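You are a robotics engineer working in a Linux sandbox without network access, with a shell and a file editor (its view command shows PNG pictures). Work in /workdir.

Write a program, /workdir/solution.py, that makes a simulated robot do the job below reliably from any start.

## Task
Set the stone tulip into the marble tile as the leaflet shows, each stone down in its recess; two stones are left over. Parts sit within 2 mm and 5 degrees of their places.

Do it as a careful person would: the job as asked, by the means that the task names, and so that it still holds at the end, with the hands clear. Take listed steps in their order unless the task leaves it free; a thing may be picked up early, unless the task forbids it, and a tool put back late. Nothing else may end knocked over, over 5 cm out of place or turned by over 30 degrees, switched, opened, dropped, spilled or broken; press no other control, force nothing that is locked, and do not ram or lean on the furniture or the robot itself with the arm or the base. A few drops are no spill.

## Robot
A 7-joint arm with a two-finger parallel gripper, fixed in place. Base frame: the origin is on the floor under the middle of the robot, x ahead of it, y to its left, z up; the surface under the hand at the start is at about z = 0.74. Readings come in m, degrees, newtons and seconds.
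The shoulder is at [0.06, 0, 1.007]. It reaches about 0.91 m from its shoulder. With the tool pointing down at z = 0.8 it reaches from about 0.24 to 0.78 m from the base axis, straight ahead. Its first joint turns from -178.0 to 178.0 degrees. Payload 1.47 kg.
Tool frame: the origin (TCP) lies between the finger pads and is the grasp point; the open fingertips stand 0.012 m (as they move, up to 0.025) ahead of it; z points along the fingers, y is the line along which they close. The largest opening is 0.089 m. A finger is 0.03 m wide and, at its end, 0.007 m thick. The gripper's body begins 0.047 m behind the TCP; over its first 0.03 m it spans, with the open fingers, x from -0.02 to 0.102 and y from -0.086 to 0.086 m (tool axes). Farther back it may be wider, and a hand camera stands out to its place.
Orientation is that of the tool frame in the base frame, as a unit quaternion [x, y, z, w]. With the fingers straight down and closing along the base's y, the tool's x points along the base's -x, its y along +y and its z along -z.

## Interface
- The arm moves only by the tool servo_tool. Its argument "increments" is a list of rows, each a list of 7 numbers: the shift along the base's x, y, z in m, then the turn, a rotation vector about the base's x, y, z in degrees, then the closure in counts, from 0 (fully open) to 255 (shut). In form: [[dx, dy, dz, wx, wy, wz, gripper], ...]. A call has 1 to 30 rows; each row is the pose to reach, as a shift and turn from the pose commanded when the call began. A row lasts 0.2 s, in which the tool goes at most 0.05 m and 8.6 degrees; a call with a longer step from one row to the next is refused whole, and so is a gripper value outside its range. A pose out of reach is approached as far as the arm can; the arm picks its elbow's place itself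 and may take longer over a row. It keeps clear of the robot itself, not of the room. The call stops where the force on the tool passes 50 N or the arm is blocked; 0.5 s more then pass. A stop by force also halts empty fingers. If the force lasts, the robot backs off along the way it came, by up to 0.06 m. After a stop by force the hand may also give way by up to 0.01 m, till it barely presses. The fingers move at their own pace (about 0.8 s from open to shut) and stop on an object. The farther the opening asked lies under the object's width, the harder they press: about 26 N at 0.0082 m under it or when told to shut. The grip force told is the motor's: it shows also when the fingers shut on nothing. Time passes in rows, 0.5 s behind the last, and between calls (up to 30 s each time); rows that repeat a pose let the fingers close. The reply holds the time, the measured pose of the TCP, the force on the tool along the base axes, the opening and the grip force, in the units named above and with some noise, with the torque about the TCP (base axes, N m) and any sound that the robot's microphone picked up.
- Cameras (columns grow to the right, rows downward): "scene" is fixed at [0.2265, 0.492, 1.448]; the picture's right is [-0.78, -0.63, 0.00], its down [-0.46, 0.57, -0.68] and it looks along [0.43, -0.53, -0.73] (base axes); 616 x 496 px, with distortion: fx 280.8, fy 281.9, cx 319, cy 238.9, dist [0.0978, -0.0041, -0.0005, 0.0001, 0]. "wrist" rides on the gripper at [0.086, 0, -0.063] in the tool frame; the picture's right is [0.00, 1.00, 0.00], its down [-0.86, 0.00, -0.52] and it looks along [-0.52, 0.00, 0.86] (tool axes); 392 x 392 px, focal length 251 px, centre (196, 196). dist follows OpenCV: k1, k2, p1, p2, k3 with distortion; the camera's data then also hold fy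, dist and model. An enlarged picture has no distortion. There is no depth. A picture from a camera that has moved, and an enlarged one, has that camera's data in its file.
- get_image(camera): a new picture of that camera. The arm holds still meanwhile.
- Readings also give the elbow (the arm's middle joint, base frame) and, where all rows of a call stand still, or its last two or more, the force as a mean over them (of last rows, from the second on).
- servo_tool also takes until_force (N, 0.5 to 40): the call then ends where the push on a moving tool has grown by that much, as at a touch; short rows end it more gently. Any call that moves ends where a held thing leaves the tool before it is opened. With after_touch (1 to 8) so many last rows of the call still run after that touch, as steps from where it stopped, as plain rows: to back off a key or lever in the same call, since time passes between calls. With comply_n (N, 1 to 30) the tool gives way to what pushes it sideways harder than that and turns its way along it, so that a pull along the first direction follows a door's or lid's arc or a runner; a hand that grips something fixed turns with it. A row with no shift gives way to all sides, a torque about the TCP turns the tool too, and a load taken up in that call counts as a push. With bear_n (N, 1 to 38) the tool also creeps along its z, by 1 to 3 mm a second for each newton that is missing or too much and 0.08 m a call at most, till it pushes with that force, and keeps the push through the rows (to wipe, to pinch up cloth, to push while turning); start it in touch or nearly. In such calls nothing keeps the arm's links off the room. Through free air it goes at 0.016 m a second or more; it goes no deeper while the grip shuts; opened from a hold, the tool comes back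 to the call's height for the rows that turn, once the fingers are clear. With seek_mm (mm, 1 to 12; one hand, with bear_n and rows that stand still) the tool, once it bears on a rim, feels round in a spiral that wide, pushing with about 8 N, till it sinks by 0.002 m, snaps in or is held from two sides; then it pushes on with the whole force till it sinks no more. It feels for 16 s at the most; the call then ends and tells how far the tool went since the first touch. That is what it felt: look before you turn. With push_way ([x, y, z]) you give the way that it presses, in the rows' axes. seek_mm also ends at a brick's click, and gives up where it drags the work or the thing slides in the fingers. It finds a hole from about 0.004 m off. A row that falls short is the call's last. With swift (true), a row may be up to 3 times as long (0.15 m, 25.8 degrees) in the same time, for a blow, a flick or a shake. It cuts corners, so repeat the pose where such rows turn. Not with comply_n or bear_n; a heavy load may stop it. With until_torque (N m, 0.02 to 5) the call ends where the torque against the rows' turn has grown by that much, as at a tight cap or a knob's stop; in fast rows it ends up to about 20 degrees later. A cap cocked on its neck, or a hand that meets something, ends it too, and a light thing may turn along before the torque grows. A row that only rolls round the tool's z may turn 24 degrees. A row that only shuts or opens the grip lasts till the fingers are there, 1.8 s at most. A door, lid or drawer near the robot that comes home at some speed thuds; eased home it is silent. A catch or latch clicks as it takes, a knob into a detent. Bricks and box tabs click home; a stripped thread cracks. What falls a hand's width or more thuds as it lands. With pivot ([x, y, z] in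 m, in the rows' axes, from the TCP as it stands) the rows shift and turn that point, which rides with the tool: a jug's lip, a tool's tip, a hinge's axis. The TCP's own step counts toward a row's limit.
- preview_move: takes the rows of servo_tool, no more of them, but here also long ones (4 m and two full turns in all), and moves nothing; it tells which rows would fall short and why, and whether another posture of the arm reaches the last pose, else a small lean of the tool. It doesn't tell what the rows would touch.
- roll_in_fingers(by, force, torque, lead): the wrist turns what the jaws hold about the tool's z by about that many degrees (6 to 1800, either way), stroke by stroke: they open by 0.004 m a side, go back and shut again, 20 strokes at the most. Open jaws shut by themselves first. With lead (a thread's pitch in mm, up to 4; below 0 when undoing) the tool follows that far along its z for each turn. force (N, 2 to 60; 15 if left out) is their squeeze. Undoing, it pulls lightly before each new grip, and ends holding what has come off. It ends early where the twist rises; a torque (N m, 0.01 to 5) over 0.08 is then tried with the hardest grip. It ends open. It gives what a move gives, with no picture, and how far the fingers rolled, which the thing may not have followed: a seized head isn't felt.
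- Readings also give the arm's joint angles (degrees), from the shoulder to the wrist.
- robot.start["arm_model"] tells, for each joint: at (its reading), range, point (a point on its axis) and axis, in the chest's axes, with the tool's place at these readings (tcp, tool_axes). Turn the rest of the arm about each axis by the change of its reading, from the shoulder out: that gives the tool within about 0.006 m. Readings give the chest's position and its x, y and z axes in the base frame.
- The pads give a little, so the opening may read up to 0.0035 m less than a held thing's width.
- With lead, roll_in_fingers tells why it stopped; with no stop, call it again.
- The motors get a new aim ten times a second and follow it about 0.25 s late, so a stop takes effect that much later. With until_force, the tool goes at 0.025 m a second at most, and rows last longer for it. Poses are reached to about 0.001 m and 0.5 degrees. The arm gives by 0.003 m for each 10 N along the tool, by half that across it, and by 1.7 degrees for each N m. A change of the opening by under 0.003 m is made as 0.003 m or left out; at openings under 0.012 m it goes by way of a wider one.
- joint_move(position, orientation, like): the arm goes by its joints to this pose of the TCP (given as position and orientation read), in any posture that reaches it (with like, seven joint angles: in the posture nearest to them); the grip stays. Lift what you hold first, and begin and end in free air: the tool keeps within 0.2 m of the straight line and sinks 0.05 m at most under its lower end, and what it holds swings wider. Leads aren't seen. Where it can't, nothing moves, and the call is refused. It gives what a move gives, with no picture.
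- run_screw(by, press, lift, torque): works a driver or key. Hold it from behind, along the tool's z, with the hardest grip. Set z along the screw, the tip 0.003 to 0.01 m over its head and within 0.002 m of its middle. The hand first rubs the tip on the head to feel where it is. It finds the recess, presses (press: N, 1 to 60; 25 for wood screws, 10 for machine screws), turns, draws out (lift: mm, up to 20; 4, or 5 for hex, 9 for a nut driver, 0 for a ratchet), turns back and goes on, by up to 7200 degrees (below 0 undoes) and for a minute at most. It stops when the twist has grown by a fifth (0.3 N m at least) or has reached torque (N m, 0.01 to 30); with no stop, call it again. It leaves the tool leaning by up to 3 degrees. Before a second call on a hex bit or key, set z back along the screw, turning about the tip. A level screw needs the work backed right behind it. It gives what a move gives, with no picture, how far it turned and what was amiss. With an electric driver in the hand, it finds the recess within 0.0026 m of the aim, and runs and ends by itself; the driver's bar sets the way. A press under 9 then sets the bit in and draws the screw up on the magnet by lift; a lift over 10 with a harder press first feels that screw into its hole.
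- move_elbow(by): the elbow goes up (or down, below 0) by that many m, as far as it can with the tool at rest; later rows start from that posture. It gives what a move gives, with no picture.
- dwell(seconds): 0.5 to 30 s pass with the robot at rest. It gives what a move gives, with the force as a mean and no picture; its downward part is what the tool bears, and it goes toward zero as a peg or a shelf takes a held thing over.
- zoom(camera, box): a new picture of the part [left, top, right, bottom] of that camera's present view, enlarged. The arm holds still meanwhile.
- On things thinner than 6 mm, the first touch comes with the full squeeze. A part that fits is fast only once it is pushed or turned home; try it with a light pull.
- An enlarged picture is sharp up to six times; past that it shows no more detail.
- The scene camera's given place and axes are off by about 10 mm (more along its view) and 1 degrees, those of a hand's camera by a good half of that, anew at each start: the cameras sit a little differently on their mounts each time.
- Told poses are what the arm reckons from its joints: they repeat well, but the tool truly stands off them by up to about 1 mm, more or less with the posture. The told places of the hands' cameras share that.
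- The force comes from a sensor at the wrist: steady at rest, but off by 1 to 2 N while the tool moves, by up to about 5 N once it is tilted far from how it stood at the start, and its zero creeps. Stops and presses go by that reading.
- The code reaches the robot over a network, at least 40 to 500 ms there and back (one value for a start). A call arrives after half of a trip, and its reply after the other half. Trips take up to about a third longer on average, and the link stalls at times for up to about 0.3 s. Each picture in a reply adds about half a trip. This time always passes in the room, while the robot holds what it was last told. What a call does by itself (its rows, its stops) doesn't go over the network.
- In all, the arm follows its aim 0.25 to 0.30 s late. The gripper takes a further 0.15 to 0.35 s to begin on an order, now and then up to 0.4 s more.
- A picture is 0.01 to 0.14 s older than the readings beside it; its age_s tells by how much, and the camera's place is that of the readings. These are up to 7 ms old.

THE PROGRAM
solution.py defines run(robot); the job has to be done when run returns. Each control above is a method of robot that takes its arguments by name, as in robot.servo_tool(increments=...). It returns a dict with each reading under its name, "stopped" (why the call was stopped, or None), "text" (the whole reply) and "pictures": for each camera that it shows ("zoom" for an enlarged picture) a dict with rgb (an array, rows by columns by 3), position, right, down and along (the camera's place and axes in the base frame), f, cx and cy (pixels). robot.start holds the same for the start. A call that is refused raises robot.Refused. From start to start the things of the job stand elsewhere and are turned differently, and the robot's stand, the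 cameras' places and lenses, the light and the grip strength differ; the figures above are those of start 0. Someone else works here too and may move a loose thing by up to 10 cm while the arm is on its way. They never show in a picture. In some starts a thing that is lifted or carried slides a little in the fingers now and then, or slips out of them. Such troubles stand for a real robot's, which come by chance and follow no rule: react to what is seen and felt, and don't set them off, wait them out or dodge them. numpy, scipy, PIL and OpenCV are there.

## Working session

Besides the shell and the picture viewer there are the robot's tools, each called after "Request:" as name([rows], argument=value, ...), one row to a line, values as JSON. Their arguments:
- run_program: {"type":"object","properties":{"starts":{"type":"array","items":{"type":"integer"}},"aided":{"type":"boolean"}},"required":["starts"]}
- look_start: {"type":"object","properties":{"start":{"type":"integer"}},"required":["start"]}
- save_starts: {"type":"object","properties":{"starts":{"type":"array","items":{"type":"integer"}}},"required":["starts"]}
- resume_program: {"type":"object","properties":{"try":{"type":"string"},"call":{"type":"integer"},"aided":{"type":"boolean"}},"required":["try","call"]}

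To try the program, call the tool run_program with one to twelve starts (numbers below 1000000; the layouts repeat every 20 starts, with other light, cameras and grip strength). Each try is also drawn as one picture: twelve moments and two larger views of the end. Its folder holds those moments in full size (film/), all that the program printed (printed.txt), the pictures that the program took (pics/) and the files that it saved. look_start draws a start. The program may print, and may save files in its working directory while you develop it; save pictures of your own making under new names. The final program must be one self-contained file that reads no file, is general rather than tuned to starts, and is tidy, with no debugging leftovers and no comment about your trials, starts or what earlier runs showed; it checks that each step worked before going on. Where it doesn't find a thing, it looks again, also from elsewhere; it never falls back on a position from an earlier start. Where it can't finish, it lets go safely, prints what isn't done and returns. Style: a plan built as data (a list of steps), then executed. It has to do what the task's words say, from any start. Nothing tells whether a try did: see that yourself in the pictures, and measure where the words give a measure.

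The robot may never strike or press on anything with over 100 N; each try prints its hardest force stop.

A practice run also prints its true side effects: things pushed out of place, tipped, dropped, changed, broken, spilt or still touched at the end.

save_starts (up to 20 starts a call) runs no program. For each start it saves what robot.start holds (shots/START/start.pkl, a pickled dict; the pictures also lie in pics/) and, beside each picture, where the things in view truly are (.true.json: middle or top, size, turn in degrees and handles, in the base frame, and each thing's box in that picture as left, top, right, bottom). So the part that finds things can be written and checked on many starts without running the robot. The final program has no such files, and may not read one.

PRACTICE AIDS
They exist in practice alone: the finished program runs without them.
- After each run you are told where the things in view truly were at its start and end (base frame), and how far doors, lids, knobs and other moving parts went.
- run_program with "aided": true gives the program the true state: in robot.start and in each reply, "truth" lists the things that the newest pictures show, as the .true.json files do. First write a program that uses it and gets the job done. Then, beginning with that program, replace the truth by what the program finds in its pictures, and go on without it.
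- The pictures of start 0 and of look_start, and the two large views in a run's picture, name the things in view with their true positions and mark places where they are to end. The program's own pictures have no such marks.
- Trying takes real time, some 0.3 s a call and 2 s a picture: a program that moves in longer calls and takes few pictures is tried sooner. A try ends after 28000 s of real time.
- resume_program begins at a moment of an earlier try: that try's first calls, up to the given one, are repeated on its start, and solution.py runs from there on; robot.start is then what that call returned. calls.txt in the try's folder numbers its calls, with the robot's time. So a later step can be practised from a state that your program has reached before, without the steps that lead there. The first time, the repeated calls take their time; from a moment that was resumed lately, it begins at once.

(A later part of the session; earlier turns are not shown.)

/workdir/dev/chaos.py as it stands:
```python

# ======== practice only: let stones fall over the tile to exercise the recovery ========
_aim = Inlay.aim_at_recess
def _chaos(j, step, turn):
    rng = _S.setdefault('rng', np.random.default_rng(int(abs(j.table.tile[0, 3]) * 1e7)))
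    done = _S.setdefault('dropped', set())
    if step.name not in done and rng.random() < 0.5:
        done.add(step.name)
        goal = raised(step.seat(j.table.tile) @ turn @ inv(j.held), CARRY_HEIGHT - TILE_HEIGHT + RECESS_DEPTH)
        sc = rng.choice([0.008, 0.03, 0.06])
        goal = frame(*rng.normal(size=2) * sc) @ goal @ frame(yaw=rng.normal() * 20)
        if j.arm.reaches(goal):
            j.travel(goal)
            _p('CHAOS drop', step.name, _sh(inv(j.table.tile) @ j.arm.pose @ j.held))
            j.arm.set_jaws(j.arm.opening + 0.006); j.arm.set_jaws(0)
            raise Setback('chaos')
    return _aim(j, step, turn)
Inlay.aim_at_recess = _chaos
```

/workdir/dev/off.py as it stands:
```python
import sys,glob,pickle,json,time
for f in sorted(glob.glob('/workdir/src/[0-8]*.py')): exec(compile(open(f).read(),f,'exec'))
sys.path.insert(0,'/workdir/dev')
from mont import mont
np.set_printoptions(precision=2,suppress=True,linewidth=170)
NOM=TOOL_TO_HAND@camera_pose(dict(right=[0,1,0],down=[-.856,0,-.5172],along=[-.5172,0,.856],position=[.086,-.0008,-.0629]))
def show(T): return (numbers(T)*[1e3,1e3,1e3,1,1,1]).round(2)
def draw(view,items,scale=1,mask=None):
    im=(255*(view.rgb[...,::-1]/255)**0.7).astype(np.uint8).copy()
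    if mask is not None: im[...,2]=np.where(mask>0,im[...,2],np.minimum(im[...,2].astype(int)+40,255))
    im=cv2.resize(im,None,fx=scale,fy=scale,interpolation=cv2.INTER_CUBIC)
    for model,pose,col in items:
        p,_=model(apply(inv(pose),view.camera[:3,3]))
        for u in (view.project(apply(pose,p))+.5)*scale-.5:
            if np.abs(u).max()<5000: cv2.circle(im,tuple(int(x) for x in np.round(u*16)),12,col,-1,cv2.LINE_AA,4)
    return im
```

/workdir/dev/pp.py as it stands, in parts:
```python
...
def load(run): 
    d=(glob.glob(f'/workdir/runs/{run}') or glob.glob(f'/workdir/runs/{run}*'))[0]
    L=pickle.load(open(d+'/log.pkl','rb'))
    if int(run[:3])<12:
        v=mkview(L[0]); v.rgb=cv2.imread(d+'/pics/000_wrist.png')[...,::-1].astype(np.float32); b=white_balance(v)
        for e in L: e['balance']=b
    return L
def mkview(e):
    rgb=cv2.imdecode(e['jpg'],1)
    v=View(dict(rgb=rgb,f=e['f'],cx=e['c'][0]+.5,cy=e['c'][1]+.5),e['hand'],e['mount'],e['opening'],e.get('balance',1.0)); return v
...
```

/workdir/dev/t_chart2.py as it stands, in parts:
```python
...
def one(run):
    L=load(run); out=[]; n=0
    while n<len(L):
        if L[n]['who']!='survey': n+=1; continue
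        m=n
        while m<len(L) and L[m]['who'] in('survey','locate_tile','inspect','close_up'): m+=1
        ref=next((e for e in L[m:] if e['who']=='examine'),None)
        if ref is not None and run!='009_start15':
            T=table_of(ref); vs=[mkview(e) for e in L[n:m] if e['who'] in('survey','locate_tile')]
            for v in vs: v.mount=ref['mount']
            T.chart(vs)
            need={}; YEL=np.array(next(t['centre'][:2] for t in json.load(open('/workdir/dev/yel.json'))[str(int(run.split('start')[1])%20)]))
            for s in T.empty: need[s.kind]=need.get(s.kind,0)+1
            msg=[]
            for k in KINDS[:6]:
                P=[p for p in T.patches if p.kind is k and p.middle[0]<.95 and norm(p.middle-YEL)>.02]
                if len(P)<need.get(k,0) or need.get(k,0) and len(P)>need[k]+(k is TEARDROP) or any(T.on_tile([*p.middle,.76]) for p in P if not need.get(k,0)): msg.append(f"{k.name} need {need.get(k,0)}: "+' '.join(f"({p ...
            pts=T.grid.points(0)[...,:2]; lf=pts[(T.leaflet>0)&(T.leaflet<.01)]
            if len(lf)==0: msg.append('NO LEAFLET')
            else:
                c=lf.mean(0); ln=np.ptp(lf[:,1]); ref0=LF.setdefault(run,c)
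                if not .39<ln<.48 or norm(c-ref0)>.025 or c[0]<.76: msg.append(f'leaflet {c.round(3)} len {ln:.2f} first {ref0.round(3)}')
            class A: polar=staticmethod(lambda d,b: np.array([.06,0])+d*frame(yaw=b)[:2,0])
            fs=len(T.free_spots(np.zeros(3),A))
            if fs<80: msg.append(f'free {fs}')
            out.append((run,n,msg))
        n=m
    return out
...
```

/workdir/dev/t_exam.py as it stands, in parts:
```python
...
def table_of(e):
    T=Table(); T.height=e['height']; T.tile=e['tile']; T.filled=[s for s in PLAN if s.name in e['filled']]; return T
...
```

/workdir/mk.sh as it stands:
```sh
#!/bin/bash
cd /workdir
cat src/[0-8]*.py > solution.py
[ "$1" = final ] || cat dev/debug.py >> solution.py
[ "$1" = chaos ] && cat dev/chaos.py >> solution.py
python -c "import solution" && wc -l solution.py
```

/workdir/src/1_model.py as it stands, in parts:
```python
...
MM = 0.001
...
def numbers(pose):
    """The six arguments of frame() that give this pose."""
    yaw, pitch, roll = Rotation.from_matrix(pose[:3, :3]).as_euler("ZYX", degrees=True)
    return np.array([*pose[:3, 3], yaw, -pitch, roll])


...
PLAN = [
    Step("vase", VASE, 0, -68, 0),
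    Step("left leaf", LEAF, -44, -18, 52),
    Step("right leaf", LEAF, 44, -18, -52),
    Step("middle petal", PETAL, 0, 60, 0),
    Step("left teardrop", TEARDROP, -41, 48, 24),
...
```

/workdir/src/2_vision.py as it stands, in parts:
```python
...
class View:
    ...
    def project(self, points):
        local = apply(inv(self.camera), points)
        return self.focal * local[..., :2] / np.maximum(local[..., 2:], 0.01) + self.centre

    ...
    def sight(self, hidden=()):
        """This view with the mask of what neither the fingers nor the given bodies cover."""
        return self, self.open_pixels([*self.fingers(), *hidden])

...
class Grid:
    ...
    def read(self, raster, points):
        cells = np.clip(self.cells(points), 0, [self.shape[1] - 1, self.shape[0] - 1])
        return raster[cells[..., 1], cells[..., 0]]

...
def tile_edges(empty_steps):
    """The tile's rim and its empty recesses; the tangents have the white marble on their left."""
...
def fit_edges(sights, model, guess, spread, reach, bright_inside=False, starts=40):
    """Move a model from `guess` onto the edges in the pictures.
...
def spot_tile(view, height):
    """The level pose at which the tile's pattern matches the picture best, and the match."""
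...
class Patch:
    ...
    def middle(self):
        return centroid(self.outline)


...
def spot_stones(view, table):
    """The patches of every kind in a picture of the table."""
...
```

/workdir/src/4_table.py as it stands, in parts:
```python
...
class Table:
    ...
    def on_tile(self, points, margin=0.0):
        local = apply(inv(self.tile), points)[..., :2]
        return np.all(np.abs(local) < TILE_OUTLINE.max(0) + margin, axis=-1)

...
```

```bash
cd /workdir && cat > /tmp/d.py <<'E'
exec(open('/workdir/dev/t_exam.py').read().split("if __name__=='__main__':\n  sup")[0])
L=load('011_start36')
for i in range(72,90): print(i,L[i]['who'],end='; ')
ref=L[87]; T=table_of(ref)
for i in range(74,87):
    if L[i]['who'] in ('survey','locate_tile'):
        v=mkview(L[i]); v.mount=ref['mount']
        print(i,[(p.kind.name,p.middle.round(3),round(p.doubt,1),T.on_tile([*p.middle,.76],.005)) for p in spot_stones(v,T) if norm(p.middle-[.354,.295])<.04], v.project([.354,.295,.77]).round())
E
python /tmp/d.py
```

```text
72 take; 73 measure_held; 74 survey; 75 survey; 76 survey; 77 survey; 78 survey; 79 survey; 80 survey; 81 survey; 82 inspect; 83 inspect; 84 close_up; 85 inspect; 86 inspect; 87 examine; 88 examine; 89 examine; 74 [] [-114.  498.]
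75 [] [  7. 368.]
76 [] [128. 309.]
77 [] [253. 308.]
78 [] [192. 298.]
79 [] [ 79. 322.]
80 [] [ -7. 383.]
81 [] [-47. 467.]
```

```bash
cd /workdir && sed -i "s/for e in L\[n:m\] if e\['who'\] in('survey','locate_tile')\]/for e in L[n:m] if e['who'] in('survey','locate_tile','inspect') and e['f']<270]/" dev/t_chart2.py && python dev/t_chart2.py '00[89]_*,01*' | cut -c1-260 | head -50; python dev/pp.py 011_start36 1.3 76 77 78 82 85 87
```

```text
86
008_start5 0 ['leaflet [0.85 0.36] len 0.38 first [0.85 0.36]']
009_start19 0 ['purple square need 2: (0.537,0.036;0.2) (0.550,0.427;0.5) (0.452,0.271;2.9)']
009_start6 0 ['orange teardrop need 2: (0.679,0.303;0.5) (0.642,-0.061;0.5) (0.625,-0.130;1.6) (0.946,0.323;2.7)']
011_start23 63 ['green leaf need 1: (0.692,0.227;0.1) (0.708,0.214;0.5)']
011_start23 81 ['green leaf need 1: (0.692,0.228;0.1) (0.708,0.214;0.5)']
011_start23 96 ['green leaf need 1: (0.693,0.228;0.1) (0.708,0.215;0.5)']
011_start23 114 ['green leaf need 1: (0.692,0.227;0.0) (0.708,0.215;0.5)']
011_start23 132 ['green leaf need 1: (0.692,0.228;0.1) (0.708,0.214;0.5)']
011_start23 150 ['green leaf need 1: (0.692,0.228;0.1) (0.708,0.214;0.5)']
011_start24 71 ['orange teardrop need 2: (0.682,0.335;0.4) (0.561,-0.248;0.4) (0.267,0.199;1.3) (0.768,0.381;1.9)']
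011_start24 86 ['orange teardrop need 2: (0.683,0.183;0.1) (0.558,-0.254;0.2) (0.264,0.686;0.7) (0.770,0.381;1.7)']
011_start24 134 ['orange teardrop need 1: (0.743,0.011;0.2) (0.268,0.299;1.3) (0.769,0.379;1.7)']
```

View /workdir/v/pp.png

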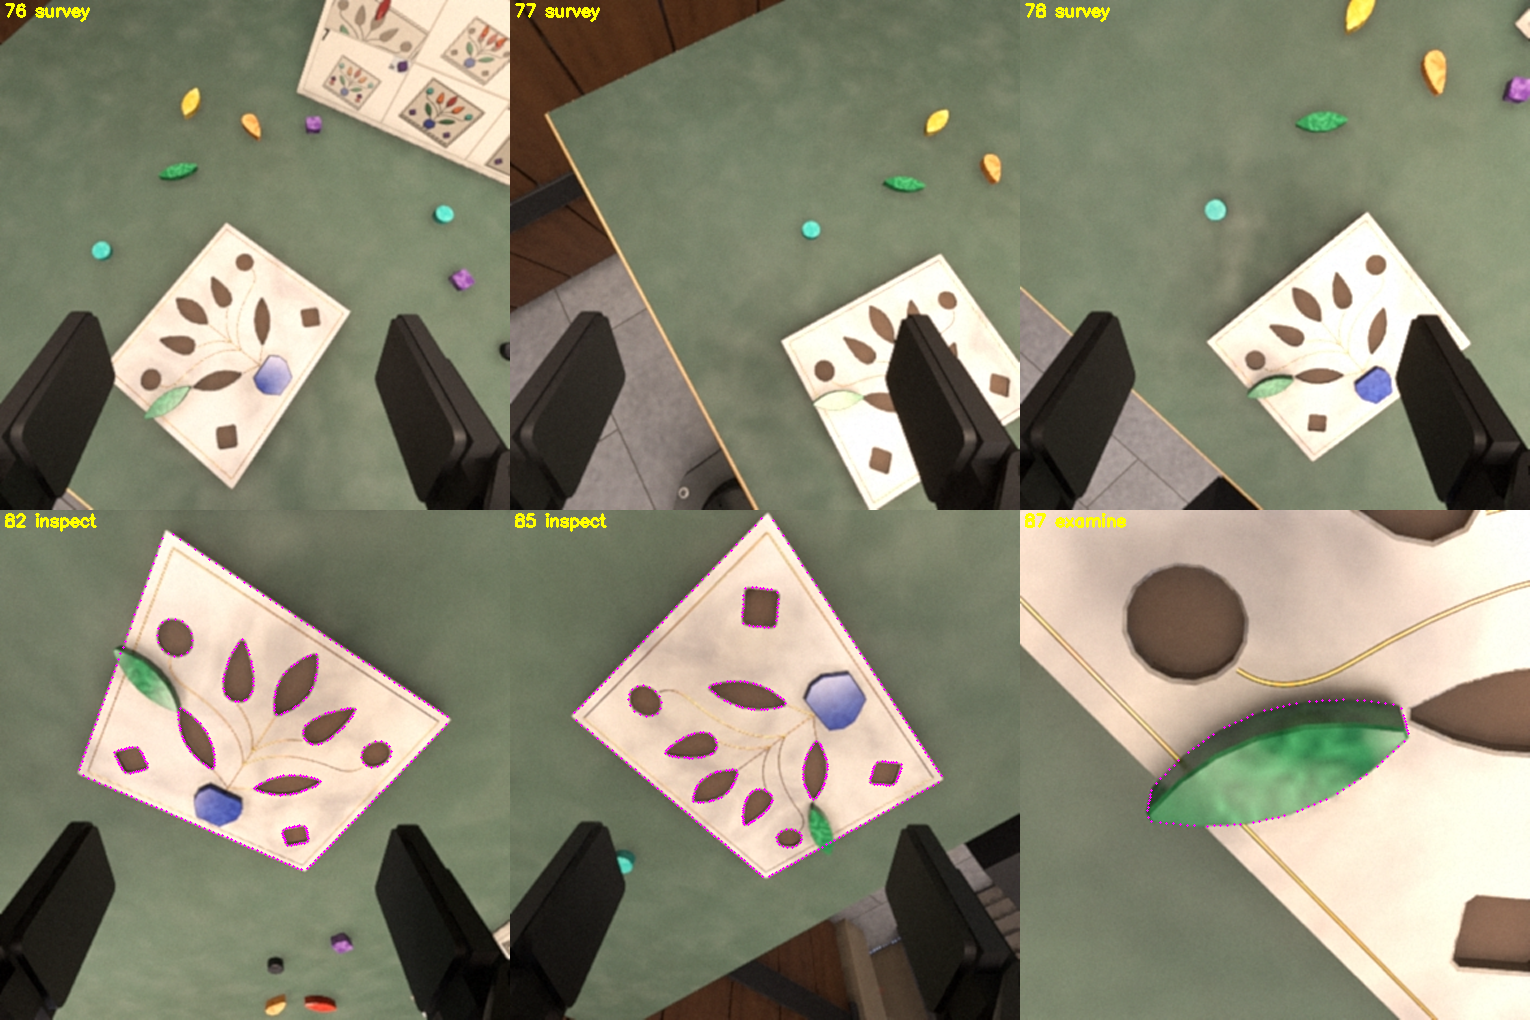

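```bash
cd /workdir && ./mk.sh chaos
```

```text
1529 solution.py
```

Request:
run_program(starts=[23,36,22,25,26,28])

```text
start 23: the program ran to its end; ended at 927 s after 518 calls; force stops 0; side effects: none; picture: runs/012_start23/film.png
truly, at the start (base frame, m): marble tile middle [0.606, 0.199, 0.749], turned 91.0 degrees; blue vase stone middle [0.421, 0.35, 0.746], turned 149.0 degrees; green leaf stone middle [0.668, 0.001, 0.746], turned 108.0 degrees; green leaf stone middle [0.547, 0.376, 0.746], turned -96.0 degrees; red petal stone middle [0.726, -0.077, 0.746], turned -6.0 degrees; orange teardrop stone middle [0.734, 0.373, 0.747], turned -75.0 degrees; orange teardrop stone middle [0.553, -0.074, 0.747], turned 45.0 degrees; teal round stone middle [0.77, 0.059, 0.746], turned 165.0 degrees; teal round stone middle [0.496, 0.542, 0.746], turned 24.0 degrees; purple square stone middle [0.526, 0.42, 0.746], turned -121.0 degrees; purple square stone middle [0.598, 0.009, 0.746], turned 103.0 degrees
truly, at the end (base frame, m): marble tile middle [0.606, 0.199, 0.749], turned 91.0 degrees; blue vase stone middle [0.674, 0.2, 0.759], turned 91.0 degrees; green leaf stone middle [0.624, 0.155, 0.759], turned 143.0 degrees; green leaf stone middle [0.623, 0.244, 0.759], turned -141.0 degrees; red petal stone middle [0.546, 0.198, 0.759], turned 91.0 degrees; orange teardrop stone middle [0.557, 0.239, 0.76], turned 67.0 degrees; orange teardrop stone middle [0.558, 0.158, 0.76], turned 115.0 degrees; teal round stone middle [0.562, 0.108, 0.759], turned 93.0 degrees; teal round stone middle [0.558, 0.289, 0.759], turned 1.0 degrees; purple square stone middle [0.668, 0.284, 0.759], turned -134.0 degrees; purple square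 stone middle [0.671, 0.116, 0.759], turned 136.0 degrees; leaflet middle [0.916, 0.129, 0.873], turned -94.0 degrees; black round stone middle [0.625, -0.08, 0.746], turned -90.0 degrees; yellow petal stone middle [0.72, 0.48, 0.746], turned -75.0 degrees

start 36: the program ran to its end; ended at 1024 s after 537 calls; force stops 0; side effects: none; picture: runs/012_start36/film.png
truly, at the start (base frame, m): marble tile middle [0.447, 0.275, 0.749], turned -5.0 degrees; blue vase stone middle [0.532, 0.482, 0.746], turned -42.0 degrees; green leaf stone middle [0.643, 0.137, 0.746], turned -22.0 degrees; green leaf stone middle [0.609, 0.474, 0.746], turned 49.0 degrees; red petal stone middle [0.738, -0.096, 0.746], turned 101.0 degrees; orange teardrop stone middle [0.734, 0.423, 0.747], turned 150.0 degrees; orange teardrop stone middle [0.678, -0.129, 0.747], turned -9.0 degrees; teal round stone middle [0.753, 0.115, 0.746], turned 51.0 degrees; teal round stone middle [0.454, 0.488, 0.746], turned -144.0 degrees; purple square stone middle [0.788, 0.345, 0.746], turned 34.0 degrees; purple square stone middle [0.678, 0.057, 0.746], turned 62.0 degrees; black round stone middle [0.625, -0.03, 0.746], turned -90.0 degrees
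truly, at the end (base frame, m): marble tile middle [0.447, 0.276, 0.749], turned -5.0 degrees; blue vase stone middle [0.442, 0.208, 0.759], turned -5.0 degrees; green leaf stone middle [0.402, 0.261, 0.759], turned 47.0 degrees; green leaf stone middle [0.489, 0.253, 0.759], turned 123.0 degrees; red petal stone middle [0.453, 0.335, 0.759], turned 175.0 degrees; orange teardrop stone middle [0.41, 0.327, 0.76], turned 19.0 degrees; orange teardrop stone middle [0.492, 0.32, 0.76], turned -29.0 degrees; teal round stone middle [0.542, 0.314, 0.759], turned 52.0 degrees; teal round stone middle [0.361, 0.329, 0.759], turned -140.0 degrees; purple square stone middle [0.526, 0.204, 0.759], turned 40.0 degrees; purple square stone middle [0.358, 0.219, 0.759], turned 130.0 degrees; black round stone middle [0.625, -0.03, 0.746], turned -90.0 degrees; yellow petal stone middle [0.72, 0.53, 0.746], turned -75.0 degrees

start 22: the program ran to its end; ended at 1821 s after 872 calls; force stops 0; side effects: none; picture: runs/012_start22/film.png
truly, at the start (base frame, m): marble tile middle [0.514, 0.27, 0.749], turned -101.0 degrees; blue vase stone middle [0.512, 0.564, 0.746], turned -104.0 degrees; green leaf stone middle [0.636, 0.078, 0.746], turned -85.0 degrees; green leaf stone middle [0.598, 0.641, 0.746], turned 60.0 degrees; red petal stone middle [0.722, -0.037, 0.746], turned 44.0 degrees; orange teardrop stone middle [0.668, 0.405, 0.747], turned -178.0 degrees; orange teardrop stone middle [0.459, 0.064, 0.747], turned -148.0 degrees; teal round stone middle [0.707, 0.069, 0.746], turned 133.0 degrees; teal round stone middle [0.348, 0.526, 0.746], turned 39.0 degrees; purple square stone middle [0.698, 0.483, 0.746], turned -68.0 degrees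; purple square stone middle [0.557, 0.08, 0.746], turned 164.0 degrees; black round stone middle [0.625, 0.02, 0.746], turned -90.0 degrees; leaflet middle [0.863, 0.19, 0.873], turned -89.0 degrees
truly, at the end (base frame, m): marble tile middle [0.514, 0.27, 0.749], turned -101.0 degrees; blue vase stone middle [0.448, 0.283, 0.759], turned -101.0 degrees; green leaf stone middle [0.505, 0.317, 0.759], turned -49.0 degrees; green leaf stone middle [0.488, 0.231, 0.759], turned 27.0 degrees; red petal stone middle [0.573, 0.259, 0.759], turned 79.0 degrees; orange teardrop stone middle [0.569, 0.301, 0.76], turned -77.0 degrees; orange teardrop stone middle [0.553, 0.221, 0.76], turned -125.0 degrees; teal round stone middle [0.542, 0.173, 0.759], turned 169.0 degrees; teal round stone middle [0.577, 0.351, 0.759], turned -33.0 degrees; purple square stone middle [0.468, 0.365, 0.759], turned -56.0 degrees; purple square stone middle [0.435, 0.2, 0.759], turned -146.0 degrees; black round stone middle [0.625, 0.02, 0.746], turned -90.0 degrees; leaflet middle [0.863, 0.19, 0.873], turned -89.0 degrees; yellow petal stone middle [0.72, 0.58, 0.746], turned -75.0 degrees

start 25: the program ran to its end; ended at 1081 s after 581 calls; force stops 0; side effects: none; picture: runs/012_start25/film.png
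truly, at the start (base frame, m): marble tile middle [0.589, 0.26, 0.749], turned -1.0 degrees; blue vase stone middle [0.459, 0.404, 0.746], turned 17.0 degrees; green leaf stone middle [0.622, 0.097, 0.746], turned 45.0 degrees; green leaf stone middle [0.535, 0.489, 0.746], turned 46.0 degrees; red petal stone middle [0.893, 0.025, 0.746], turned -161.0 degrees; orange teardrop stone middle [0.657, 0.466, 0.747], turned 61.0 degrees; orange teardrop stone middle [0.441, 0.012, 0.747], turned 110.0 degrees; teal round stone middle [0.741, 0.044, 0.746], turned 131.0 degrees; teal round stone middle [0.366, 0.544, 0.746], turned 68.0 degrees; purple square stone middle [0.627, 0.416, 0.746], turned 77.0 degrees; purple square stone middle [0.436, 0.167, 0.746], turned 38.0 degrees; black round stone middle [0.625, 0.02, 0.746], turned -90.0 degrees
truly, at the end (base frame, m): marble tile middle [0.589, 0.26, 0.749], turned -1.0 degrees; blue vase stone middle [0.588, 0.192, 0.759], turned -1.0 degrees; green leaf stone middle [0.544, 0.243, 0.759], turned 51.0 degrees; green leaf stone middle [0.632, 0.241, 0.759], turned -53.0 degrees; red petal stone middle [0.589, 0.319, 0.759], turned 179.0 degrees; orange teardrop stone middle [0.549, 0.308, 0.76], turned 23.0 degrees; orange teardrop stone middle [0.63, 0.307, 0.76], turned -25.0 degrees; teal round stone middle [0.68, 0.305, 0.759], turned 156.0 degrees; teal round stone middle [0.498, 0.307, 0.759], turned 14.0 degrees; purple square stone middle [0.672, 0.195, 0.759], turned 44.0 degrees; purple square stone middle [0.504, 0.197, 0.759], turned 44.0 degrees; black round stone middle [0.625, 0.02, 0.746], turned -90.0 degrees; leaflet middle [0.937, 0.319, 0.873], turned -104.0 degrees; yellow petal stone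 middle [0.72, 0.58, 0.746], turned -75.0 degrees

start 26: the program ran to its end; ended at 952 s after 452 calls; force stops 0; side effects: none; picture: runs/012_start26/film.png
truly, at the start (base frame, m): marble tile middle [0.499, 0.171, 0.749], turned -169.0 degrees; blue vase stone middle [0.562, 0.401, 0.746], turned 73.0 degrees; green leaf stone middle [0.657, 0.003, 0.746], turned -103.0 degrees; green leaf stone middle [0.731, 0.516, 0.746], turned 120.0 degrees; red petal stone middle [0.716, -0.219, 0.746], turned 55.0 degrees; orange teardrop stone middle [0.682, 0.306, 0.747], turned -13.0 degrees; orange teardrop stone middle [0.644, -0.06, 0.747], turned -54.0 degrees; teal round stone middle [0.772, -0.03, 0.746], turned -124.0 degrees; teal round stone middle [0.475, 0.455, 0.746], turned 138.0 degrees; purple square stone middle [0.538, 0.333, 0.746], turned 159.0 degrees; purple square stone middle [0.576, -0.083, 0.746], turned 53.0 degrees
truly, at the end (base frame, m): marble tile middle [0.499, 0.171, 0.749], turned -169.0 degrees; blue vase stone middle [0.486, 0.238, 0.759], turned -169.0 degrees; green leaf stone middle [0.538, 0.197, 0.759], turned -117.0 degrees; green leaf stone middle [0.452, 0.18, 0.759], turned 139.0 degrees; red petal stone middle [0.51, 0.113, 0.759], turned 11.0 degrees; orange teardrop stone middle [0.468, 0.116, 0.76], turned 167.0 degrees; orange teardrop stone middle [0.548, 0.132, 0.76], turned -145.0 degrees; teal round stone middle [0.597, 0.144, 0.759], turned -79.0 degrees; teal round stone middle [0.418, 0.108, 0.759], turned 102.0 degrees; purple square stone middle [0.569, 0.25, 0.759], turned 146.0 degrees; purple square stone middle [0.404, 0.217, 0.759], turned 146.0 degrees; black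 round stone middle [0.625, -0.13, 0.746], turned -90.0 degrees; yellow petal stone middle [0.72, 0.43, 0.746], turned -75.0 degrees; leaflet middle [0.921, 0.069, 0.873], turned -87.0 degrees

start 28: the program ran to its end; ended at 278 s after 194 calls; force stops 0; side effects: none; picture: runs/012_start28/film.png
truly, at the start (base frame, m): marble tile middle [0.622, 0.295, 0.749], turned 0.0 degrees; blue vase stone middle [0.467, 0.481, 0.746], turned 33.0 degrees; green leaf stone middle [0.651, 0.105, 0.746], turned -83.0 degrees; green leaf stone middle [0.487, 0.54, 0.746], turned -84.0 degrees; red petal stone middle [0.752, 0.03, 0.746], turned -64.0 degrees; orange teardrop stone middle [0.656, 0.518, 0.747], turned 27.0 degrees; orange teardrop stone middle [0.692, -0.034, 0.747], turned -101.0 degrees; teal round stone middle [0.771, 0.1, 0.746], turned -143.0 degrees; teal round stone middle [0.573, 0.499, 0.746], turned -93.0 degrees; purple square stone middle [0.708, 0.472, 0.746], turned 99.0 degrees; purple square stone middle [0.504, 0.157, 0.746], turned -102.0 degrees
truly, at the end (base frame, m): marble tile middle [0.622, 0.295, 0.749], turned 0.0 degrees; blue vase stone middle [0.467, 0.481, 0.746], turned 33.0 degrees; green leaf stone middle [0.651, 0.105, 0.746], turned -83.0 degrees; green leaf stone middle [0.487, 0.54, 0.746], turned -84.0 degrees; red petal stone middle [0.752, 0.03, 0.746], turned -64.0 degrees; orange teardrop stone middle [0.656, 0.518, 0.747], turned 27.0 degrees; orange teardrop stone middle [0.692, -0.034, 0.747], turned -101.0 degrees; teal round stone middle [0.771, 0.1, 0.746], turned -143.0 degrees; purple square stone middle [0.708, 0.472, 0.746], turned 99.0 degrees; purple square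 stone middle [0.504, 0.157, 0.746], turned -102.0 degrees; black round stone middle [0.625, 0.02, 0.746], turned -90.0 degrees
```

```bash
cd /workdir && cut -c1-200 runs/012_start28/printed.txt | grep -v unwind | head -50; grep -c CHAOS runs/012*/printed.txt; grep -h "Setback\|All ten\|Not done" runs/012_start2[2356]/printed.txt runs/012_start36/printed.txt | sort | uniq -c
```

```text
[  18.7] chart gre(0.481,0.549;0.2) gre(0.645,0.113;0.2) pur(0.492,0.157;0.2) ora(0.690,-0.026;0.3) tea(0.775,0.098;0.3) tea(0.572,0.500;0.3) blu(0.462,0.481;0.3) red(0.756,0.041;0.5) ora(0.660,0.524;
Setback: the tile is not where it was.
[  30.4]  PERCH [24.7, 36.4, 1.0, 68.4, -0.7, 75.1, 67.8]
[  53.6] chart gre(0.646,0.106;0.2) pur(0.490,0.166;0.2) tea(0.569,0.504;0.3) tea(0.771,0.102;0.3) gre(0.479,0.547;0.3) ora(0.687,-0.025;0.4) blu(0.458,0.486;0.4) red(0.755,0.033;0.5) ora(0.658,0.531;
Setback: the tile is not where it was.
[  65.8]  PERCH [24.6, 36.6, 1.2, 68.0, -0.8, 75.3, 67.6]
[  86.1] chart gre(0.645,0.110;0.1) gre(0.484,0.540;0.2) tea(0.574,0.497;0.3) blu(0.464,0.479;0.3) tea(0.771,0.105;0.4) ora(0.686,-0.033;0.4) pur(0.504,0.172;0.4) pur(0.509,0.150;0.4) pur(0.707,0.480;
Setback: the tile is not where it was.
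[  98.5]  PERCH [24.7, 36.7, 1.0, 68.0, -0.8, 75.4, 67.9]
[ 120.6] chart gre(0.647,0.102;0.1) gre(0.480,0.545;0.2) gre(0.650,0.124;0.3) tea(0.775,0.102;0.3) tea(0.571,0.509;0.3) ora(0.686,-0.028;0.3) blu(0.459,0.484;0.4) red(0.755,0.028;0.5) ora(0.660,0.527;
[ 126.4]   stop SHORT err [ 0.9 -3.  -0.1] F [-0.1, 0.3, 0.1] w 0.0887 [15.2, 10.8, 12.8, 120.9, -4.5, 23.7, 2.8]
Setback: the tile is not where it was.
[ 134.2]  PERCH [24.5, 36.5, 1.4, 68.4, -0.8, 75.0, 67.7]
[ 156.2] chart gre(0.645,0.112;0.2) pur(0.492,0.159;0.2) gre(0.484,0.542;0.2) tea(0.775,0.099;0.3) ora(0.690,-0.027;0.3) blu(0.462,0.481;0.4) tea(0.573,0.500;0.4) red(0.755,0.026;0.5) tea(0.775,0.123;
Setback: the tile is not where it was.
[ 167.9]  PERCH [24.4, 36.5, 1.3, 68.2, -0.6, 75.3, 67.7]
[ 189.0] chart gre(0.645,0.106;0.2) gre(0.478,0.548;0.3) tea(0.568,0.504;0.3) pur(0.503,0.168;0.3) tea(0.771,0.101;0.4) blu(0.457,0.486;0.4) ora(0.686,-0.037;0.4) red(0.752,0.029;0.6) ora(0.692,-0.010
[ 194.8]   stop SHORT err [-0.9 -3.8  1.2] F [-0.1, 0.2, 0.2] w 0.0887 [14.2, 10.6, 13.0, 120.9, -4.6, 23.8, 3.4]
Setback: the tile is not where it was.
[ 202.7]  PERCH [24.3, 36.3, 1.7, 68.6, -1.2, 74.8, 67.7]
[ 225.5] chart gre(0.649,0.100;0.1) gre(0.483,0.547;0.1) tea(0.776,0.096;0.3) tea(0.574,0.503;0.3) blu(0.464,0.480;0.3) red(0.756,0.038;0.4) ora(0.687,-0.020;0.4) gre(0.647,0.124;0.4) tea(0.566,0.519;
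Setback: the tile is not where it was.
[ 237.9]  PERCH [24.9, 36.7, 0.8, 67.8, -0.7, 75.5, 67.6]
[ 261.0] chart gre(0.648,0.102;0.2) gre(0.649,0.126;0.3) gre(0.481,0.545;0.3) tea(0.775,0.102;0.3) tea(0.570,0.508;0.4) ora(0.686,-0.028;0.4) blu(0.460,0.484;0.4) ora(0.658,0.526;0.5) red(0.755,0.028;
Setback: the tile is not where it was.
[ 273.3]  PERCH [24.3, 36.4, 1.6, 68.4, -1.0, 75.0, 67.8]
Not done: vase, left leaf, right leaf, middle petal, left teardrop, right teardrop, left round, right round, left square, right square.
TILE [625.5 296.  758.    0.   -0.    0. ] pictures 80 cpu 22
                                                                                                                                                                                                        
runs/012_start22/printed.txt:8
runs/012_start23/printed.txt:2
runs/012_start25/printed.txt:6
runs/012_start26/printed.txt:3
runs/012_start28/printed.txt:0
runs/012_start36/printed.txt:5
      5 All ten stones are down in their recesses.
     24 Setback: chaos.
      1 Setback: the jaws closed to 0 mm, not on the blue vase stone.
      1 Setback: the move was stopped in row 6: the held thing left the tool; the commanded pose is now the measured one.
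      1 Setback: the move was stopped in row 7: the held thing left the tool; the commanded pose is now the measured one.
      1 Setback: the teal round stone has slid in the jaws.
      1 Setback: the teal round stone slipped out of the jaws.
```

```bash
cd /workdir && python - <<'E'
exec(open('/workdir/dev/pp.py').read().split("if __name__")[0])
L=load('012_start28')
for i in range(8,22):
    e=L[i]; print(i,e['who'],[round(f['support'],2) for f in e['fits']])
E
python dev/pp.py 012_start28 2 8 9
```

```text
8 calibrate [np.float64(0.92), np.float64(0.92)]
9 calibrate [np.float64(0.33)]
10 survey []
11 survey []
12 survey []
13 survey []
14 survey []
15 survey []
16 survey []
17 survey []
18 calibrate [np.float64(0.91), np.float64(0.91)]
19 calibrate [np.float64(0.32)]
20 survey []
21 survey []
```

View /workdir/v/pp.png

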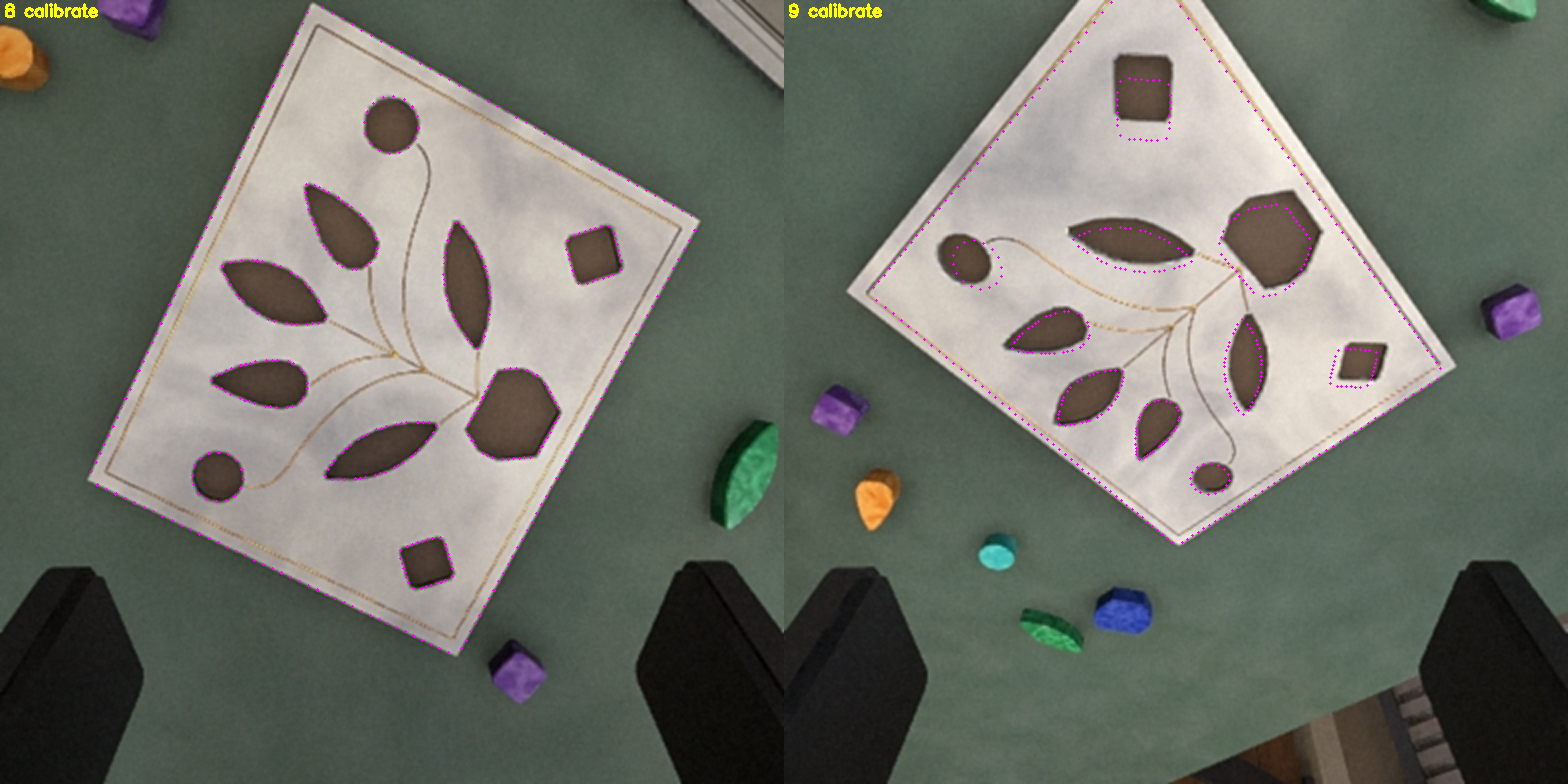

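```bash
cd /workdir && grep -h "calib" runs/0{08,09,10,11,12}*/printed.txt | grep -v None | cut -c10-70 | head -40; cat > /tmp/d.py <<'E'
exec(open('/workdir/dev/t_exam.py').read().split("if __name__=='__main__':\n  sup")[0])
np.set_printoptions(precision=1,suppress=True)
L=load('012_start28')
for n in (8,9):
    v=mkview(L[n])
    for dz in (-16,-8,0,8,16):
        t=time.time(); s=spot_tile(v,.758+dz*MM); t=time.time()-t
        f=fit_edges([v.sight()],tile_edges(PLAN),s.pose,(4,4,4,2,1,1),10*MM,bright_inside=True)
        g=fit_edges([v.sight()],tile_edges(PLAN),f.pose,(4,4,4,2,2,2),3*MM,bright_inside=True)
        print(n,dz,'%.2f %.2f %.2f %.2fs'%(s.support,f.support,g.support,t),numbers(g.pose)*[1e3,1e3,1e3,1,1,1])
E
python /tmp/d.py
```

```text
calib 6 [-1.04 -0.26  6.46  0.1   0.01 -0.36] [635.18 304.53 
calib 6 [ 0.57 -4.51 -3.61  0.01 -0.18  0.35] [ 514.06  270.5
calib 6 [ 2.46 -5.16 -7.3  -0.41 -0.14  0.16] [588.65 261.11 
calib 6 [ 2.26  2.8   2.07 -0.27  0.21  0.7 ] [ 532.07  232.8
calib 5 [-5.02  2.43  1.38  0.38 -0.52 -0.37] [ 395.94  161.3
calib 6 [-0.4   7.15  8.05  0.71  0.34  0.28] [ 507.02  135.5
calib 5 [ 2.32 -1.97  2.05 -0.26 -0.16  0.54] [393.9  159.75 
calib 6 [-3.79 -1.96  0.6  -0.12 -0.05 -0.01] [447.15 275.26 
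calib 6 [ 1.48 -2.36 -4.38 -0.15  0.07  0.01] [643.52 224.6  
calib 6 [ 0.43  1.75  6.45 -0.16  0.8  -0.32] [605.32 198.47 
calib 6 [ 5.52 -7.88  8.96  0.6   0.6  -0.46] [686.55 101.21 
calib 6 [ 0.57 -6.15 -5.23  0.41 -0.1   0.42] [ 498.78  170.8
calib 6 [-2.77  0.1  -2.78 -0.73 -0.52 -0.18] [537.87  43.53 
calib 6 [-2.04 -2.99 -3.5  -0.07 -0.07 -0.1 ] [622.08 294.61 
calib 5 [ 3.99 -4.1  -7.3   0.11 -0.31 -0.91] [ 424.14  187.3
calib 6 [ 2.31 -1.71  1.75 -0.2  -0.14  0.57] [393.91 159.74 
calib 6 [ 1.16  2.74 -2.16 -0.68 -0.37  0.09] [496.46 283.46 
calib 6 [ 2.93 -2.75 -1.79 -0.19 -0.38 -0.02] [625.38 241.45 
calib 6 [ 0.31 -3.64 -3.52  0.57 -0.25  0.02] [538.69  42.46 
calib 6 [ 3.86  9.21  0.79  0.3   0.26 -0.14] [ 425.02  187.9
calib 6 [-7.77  0.44  8.13 -0.11  0.08  0.47] [ 395.43  161.2
calib 6 [  2.58  -0.49 -11.15   0.33  -0.69   0.33] [554.24 2
calib 6 [5.66 0.25 4.71 0.13 0.86 0.29] [605.95 198.75 759.64
calib 6 [-4.1   5.67 -9.97 -0.07 -0.12 -0.52] [687.   101.46 
calib 6 [ 4.17  6.04  2.81 -0.5   0.27  0.43] [447.11 274.95 
calib 6 [-1.19  3.33 -5.87 -0.36  0.02  0.04] [ 514.22  270.4
calib 6 [5.75 0.21 4.76 0.15 0.88 0.29] [605.98 198.72 759.55
calib 6 [ 4.8  -2.75 -0.68 -0.14 -0.21  0.3 ] [588.28 260.78 
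calib 6 [ 0.01  6.55  3.31  0.72  0.22 -0.3 ] [ 498.44  170.4
calib 6 [ 4.25  6.02  2.87 -0.47  0.29  0.42] [447.12 274.95 
8 -16 0.53 0.11 0.11 0.19s [620.5 288.2 741.    1.    0.9   0.4]
8 -8 0.61 0.22 0.92 0.19s [619.6 296.8 782.1   0.5  -0.5   0.9]
8 0 0.69 0.92 0.92 0.19s [619.6 296.8 782.1   0.5  -0.5   0.9]
8 8 0.76 0.92 0.92 0.19s [619.6 296.8 782.1   0.5  -0.5   0.9]
8 16 0.84 0.92 0.92 0.19s [619.6 296.8 782.1   0.5  -0.5   0.9]
9 -16 0.55 0.17 0.17 0.19s [615.7 296.4 746.   -0.2  -1.    0.8]
9 -8 0.62 0.25 0.36 0.19s [625.  298.5 772.1   0.1   0.3   0.7]
9 0 0.70 0.33 0.91 0.19s [631.6 291.9 780.6   0.    0.6   0.9]
9 8 0.77 0.91 0.91 0.19s [631.6 291.9 780.6   0.    0.6   0.9]
9 16 0.84 0.91 0.91 0.19s [631.6 291.9 780.6   0.    0.6   0.9]
```

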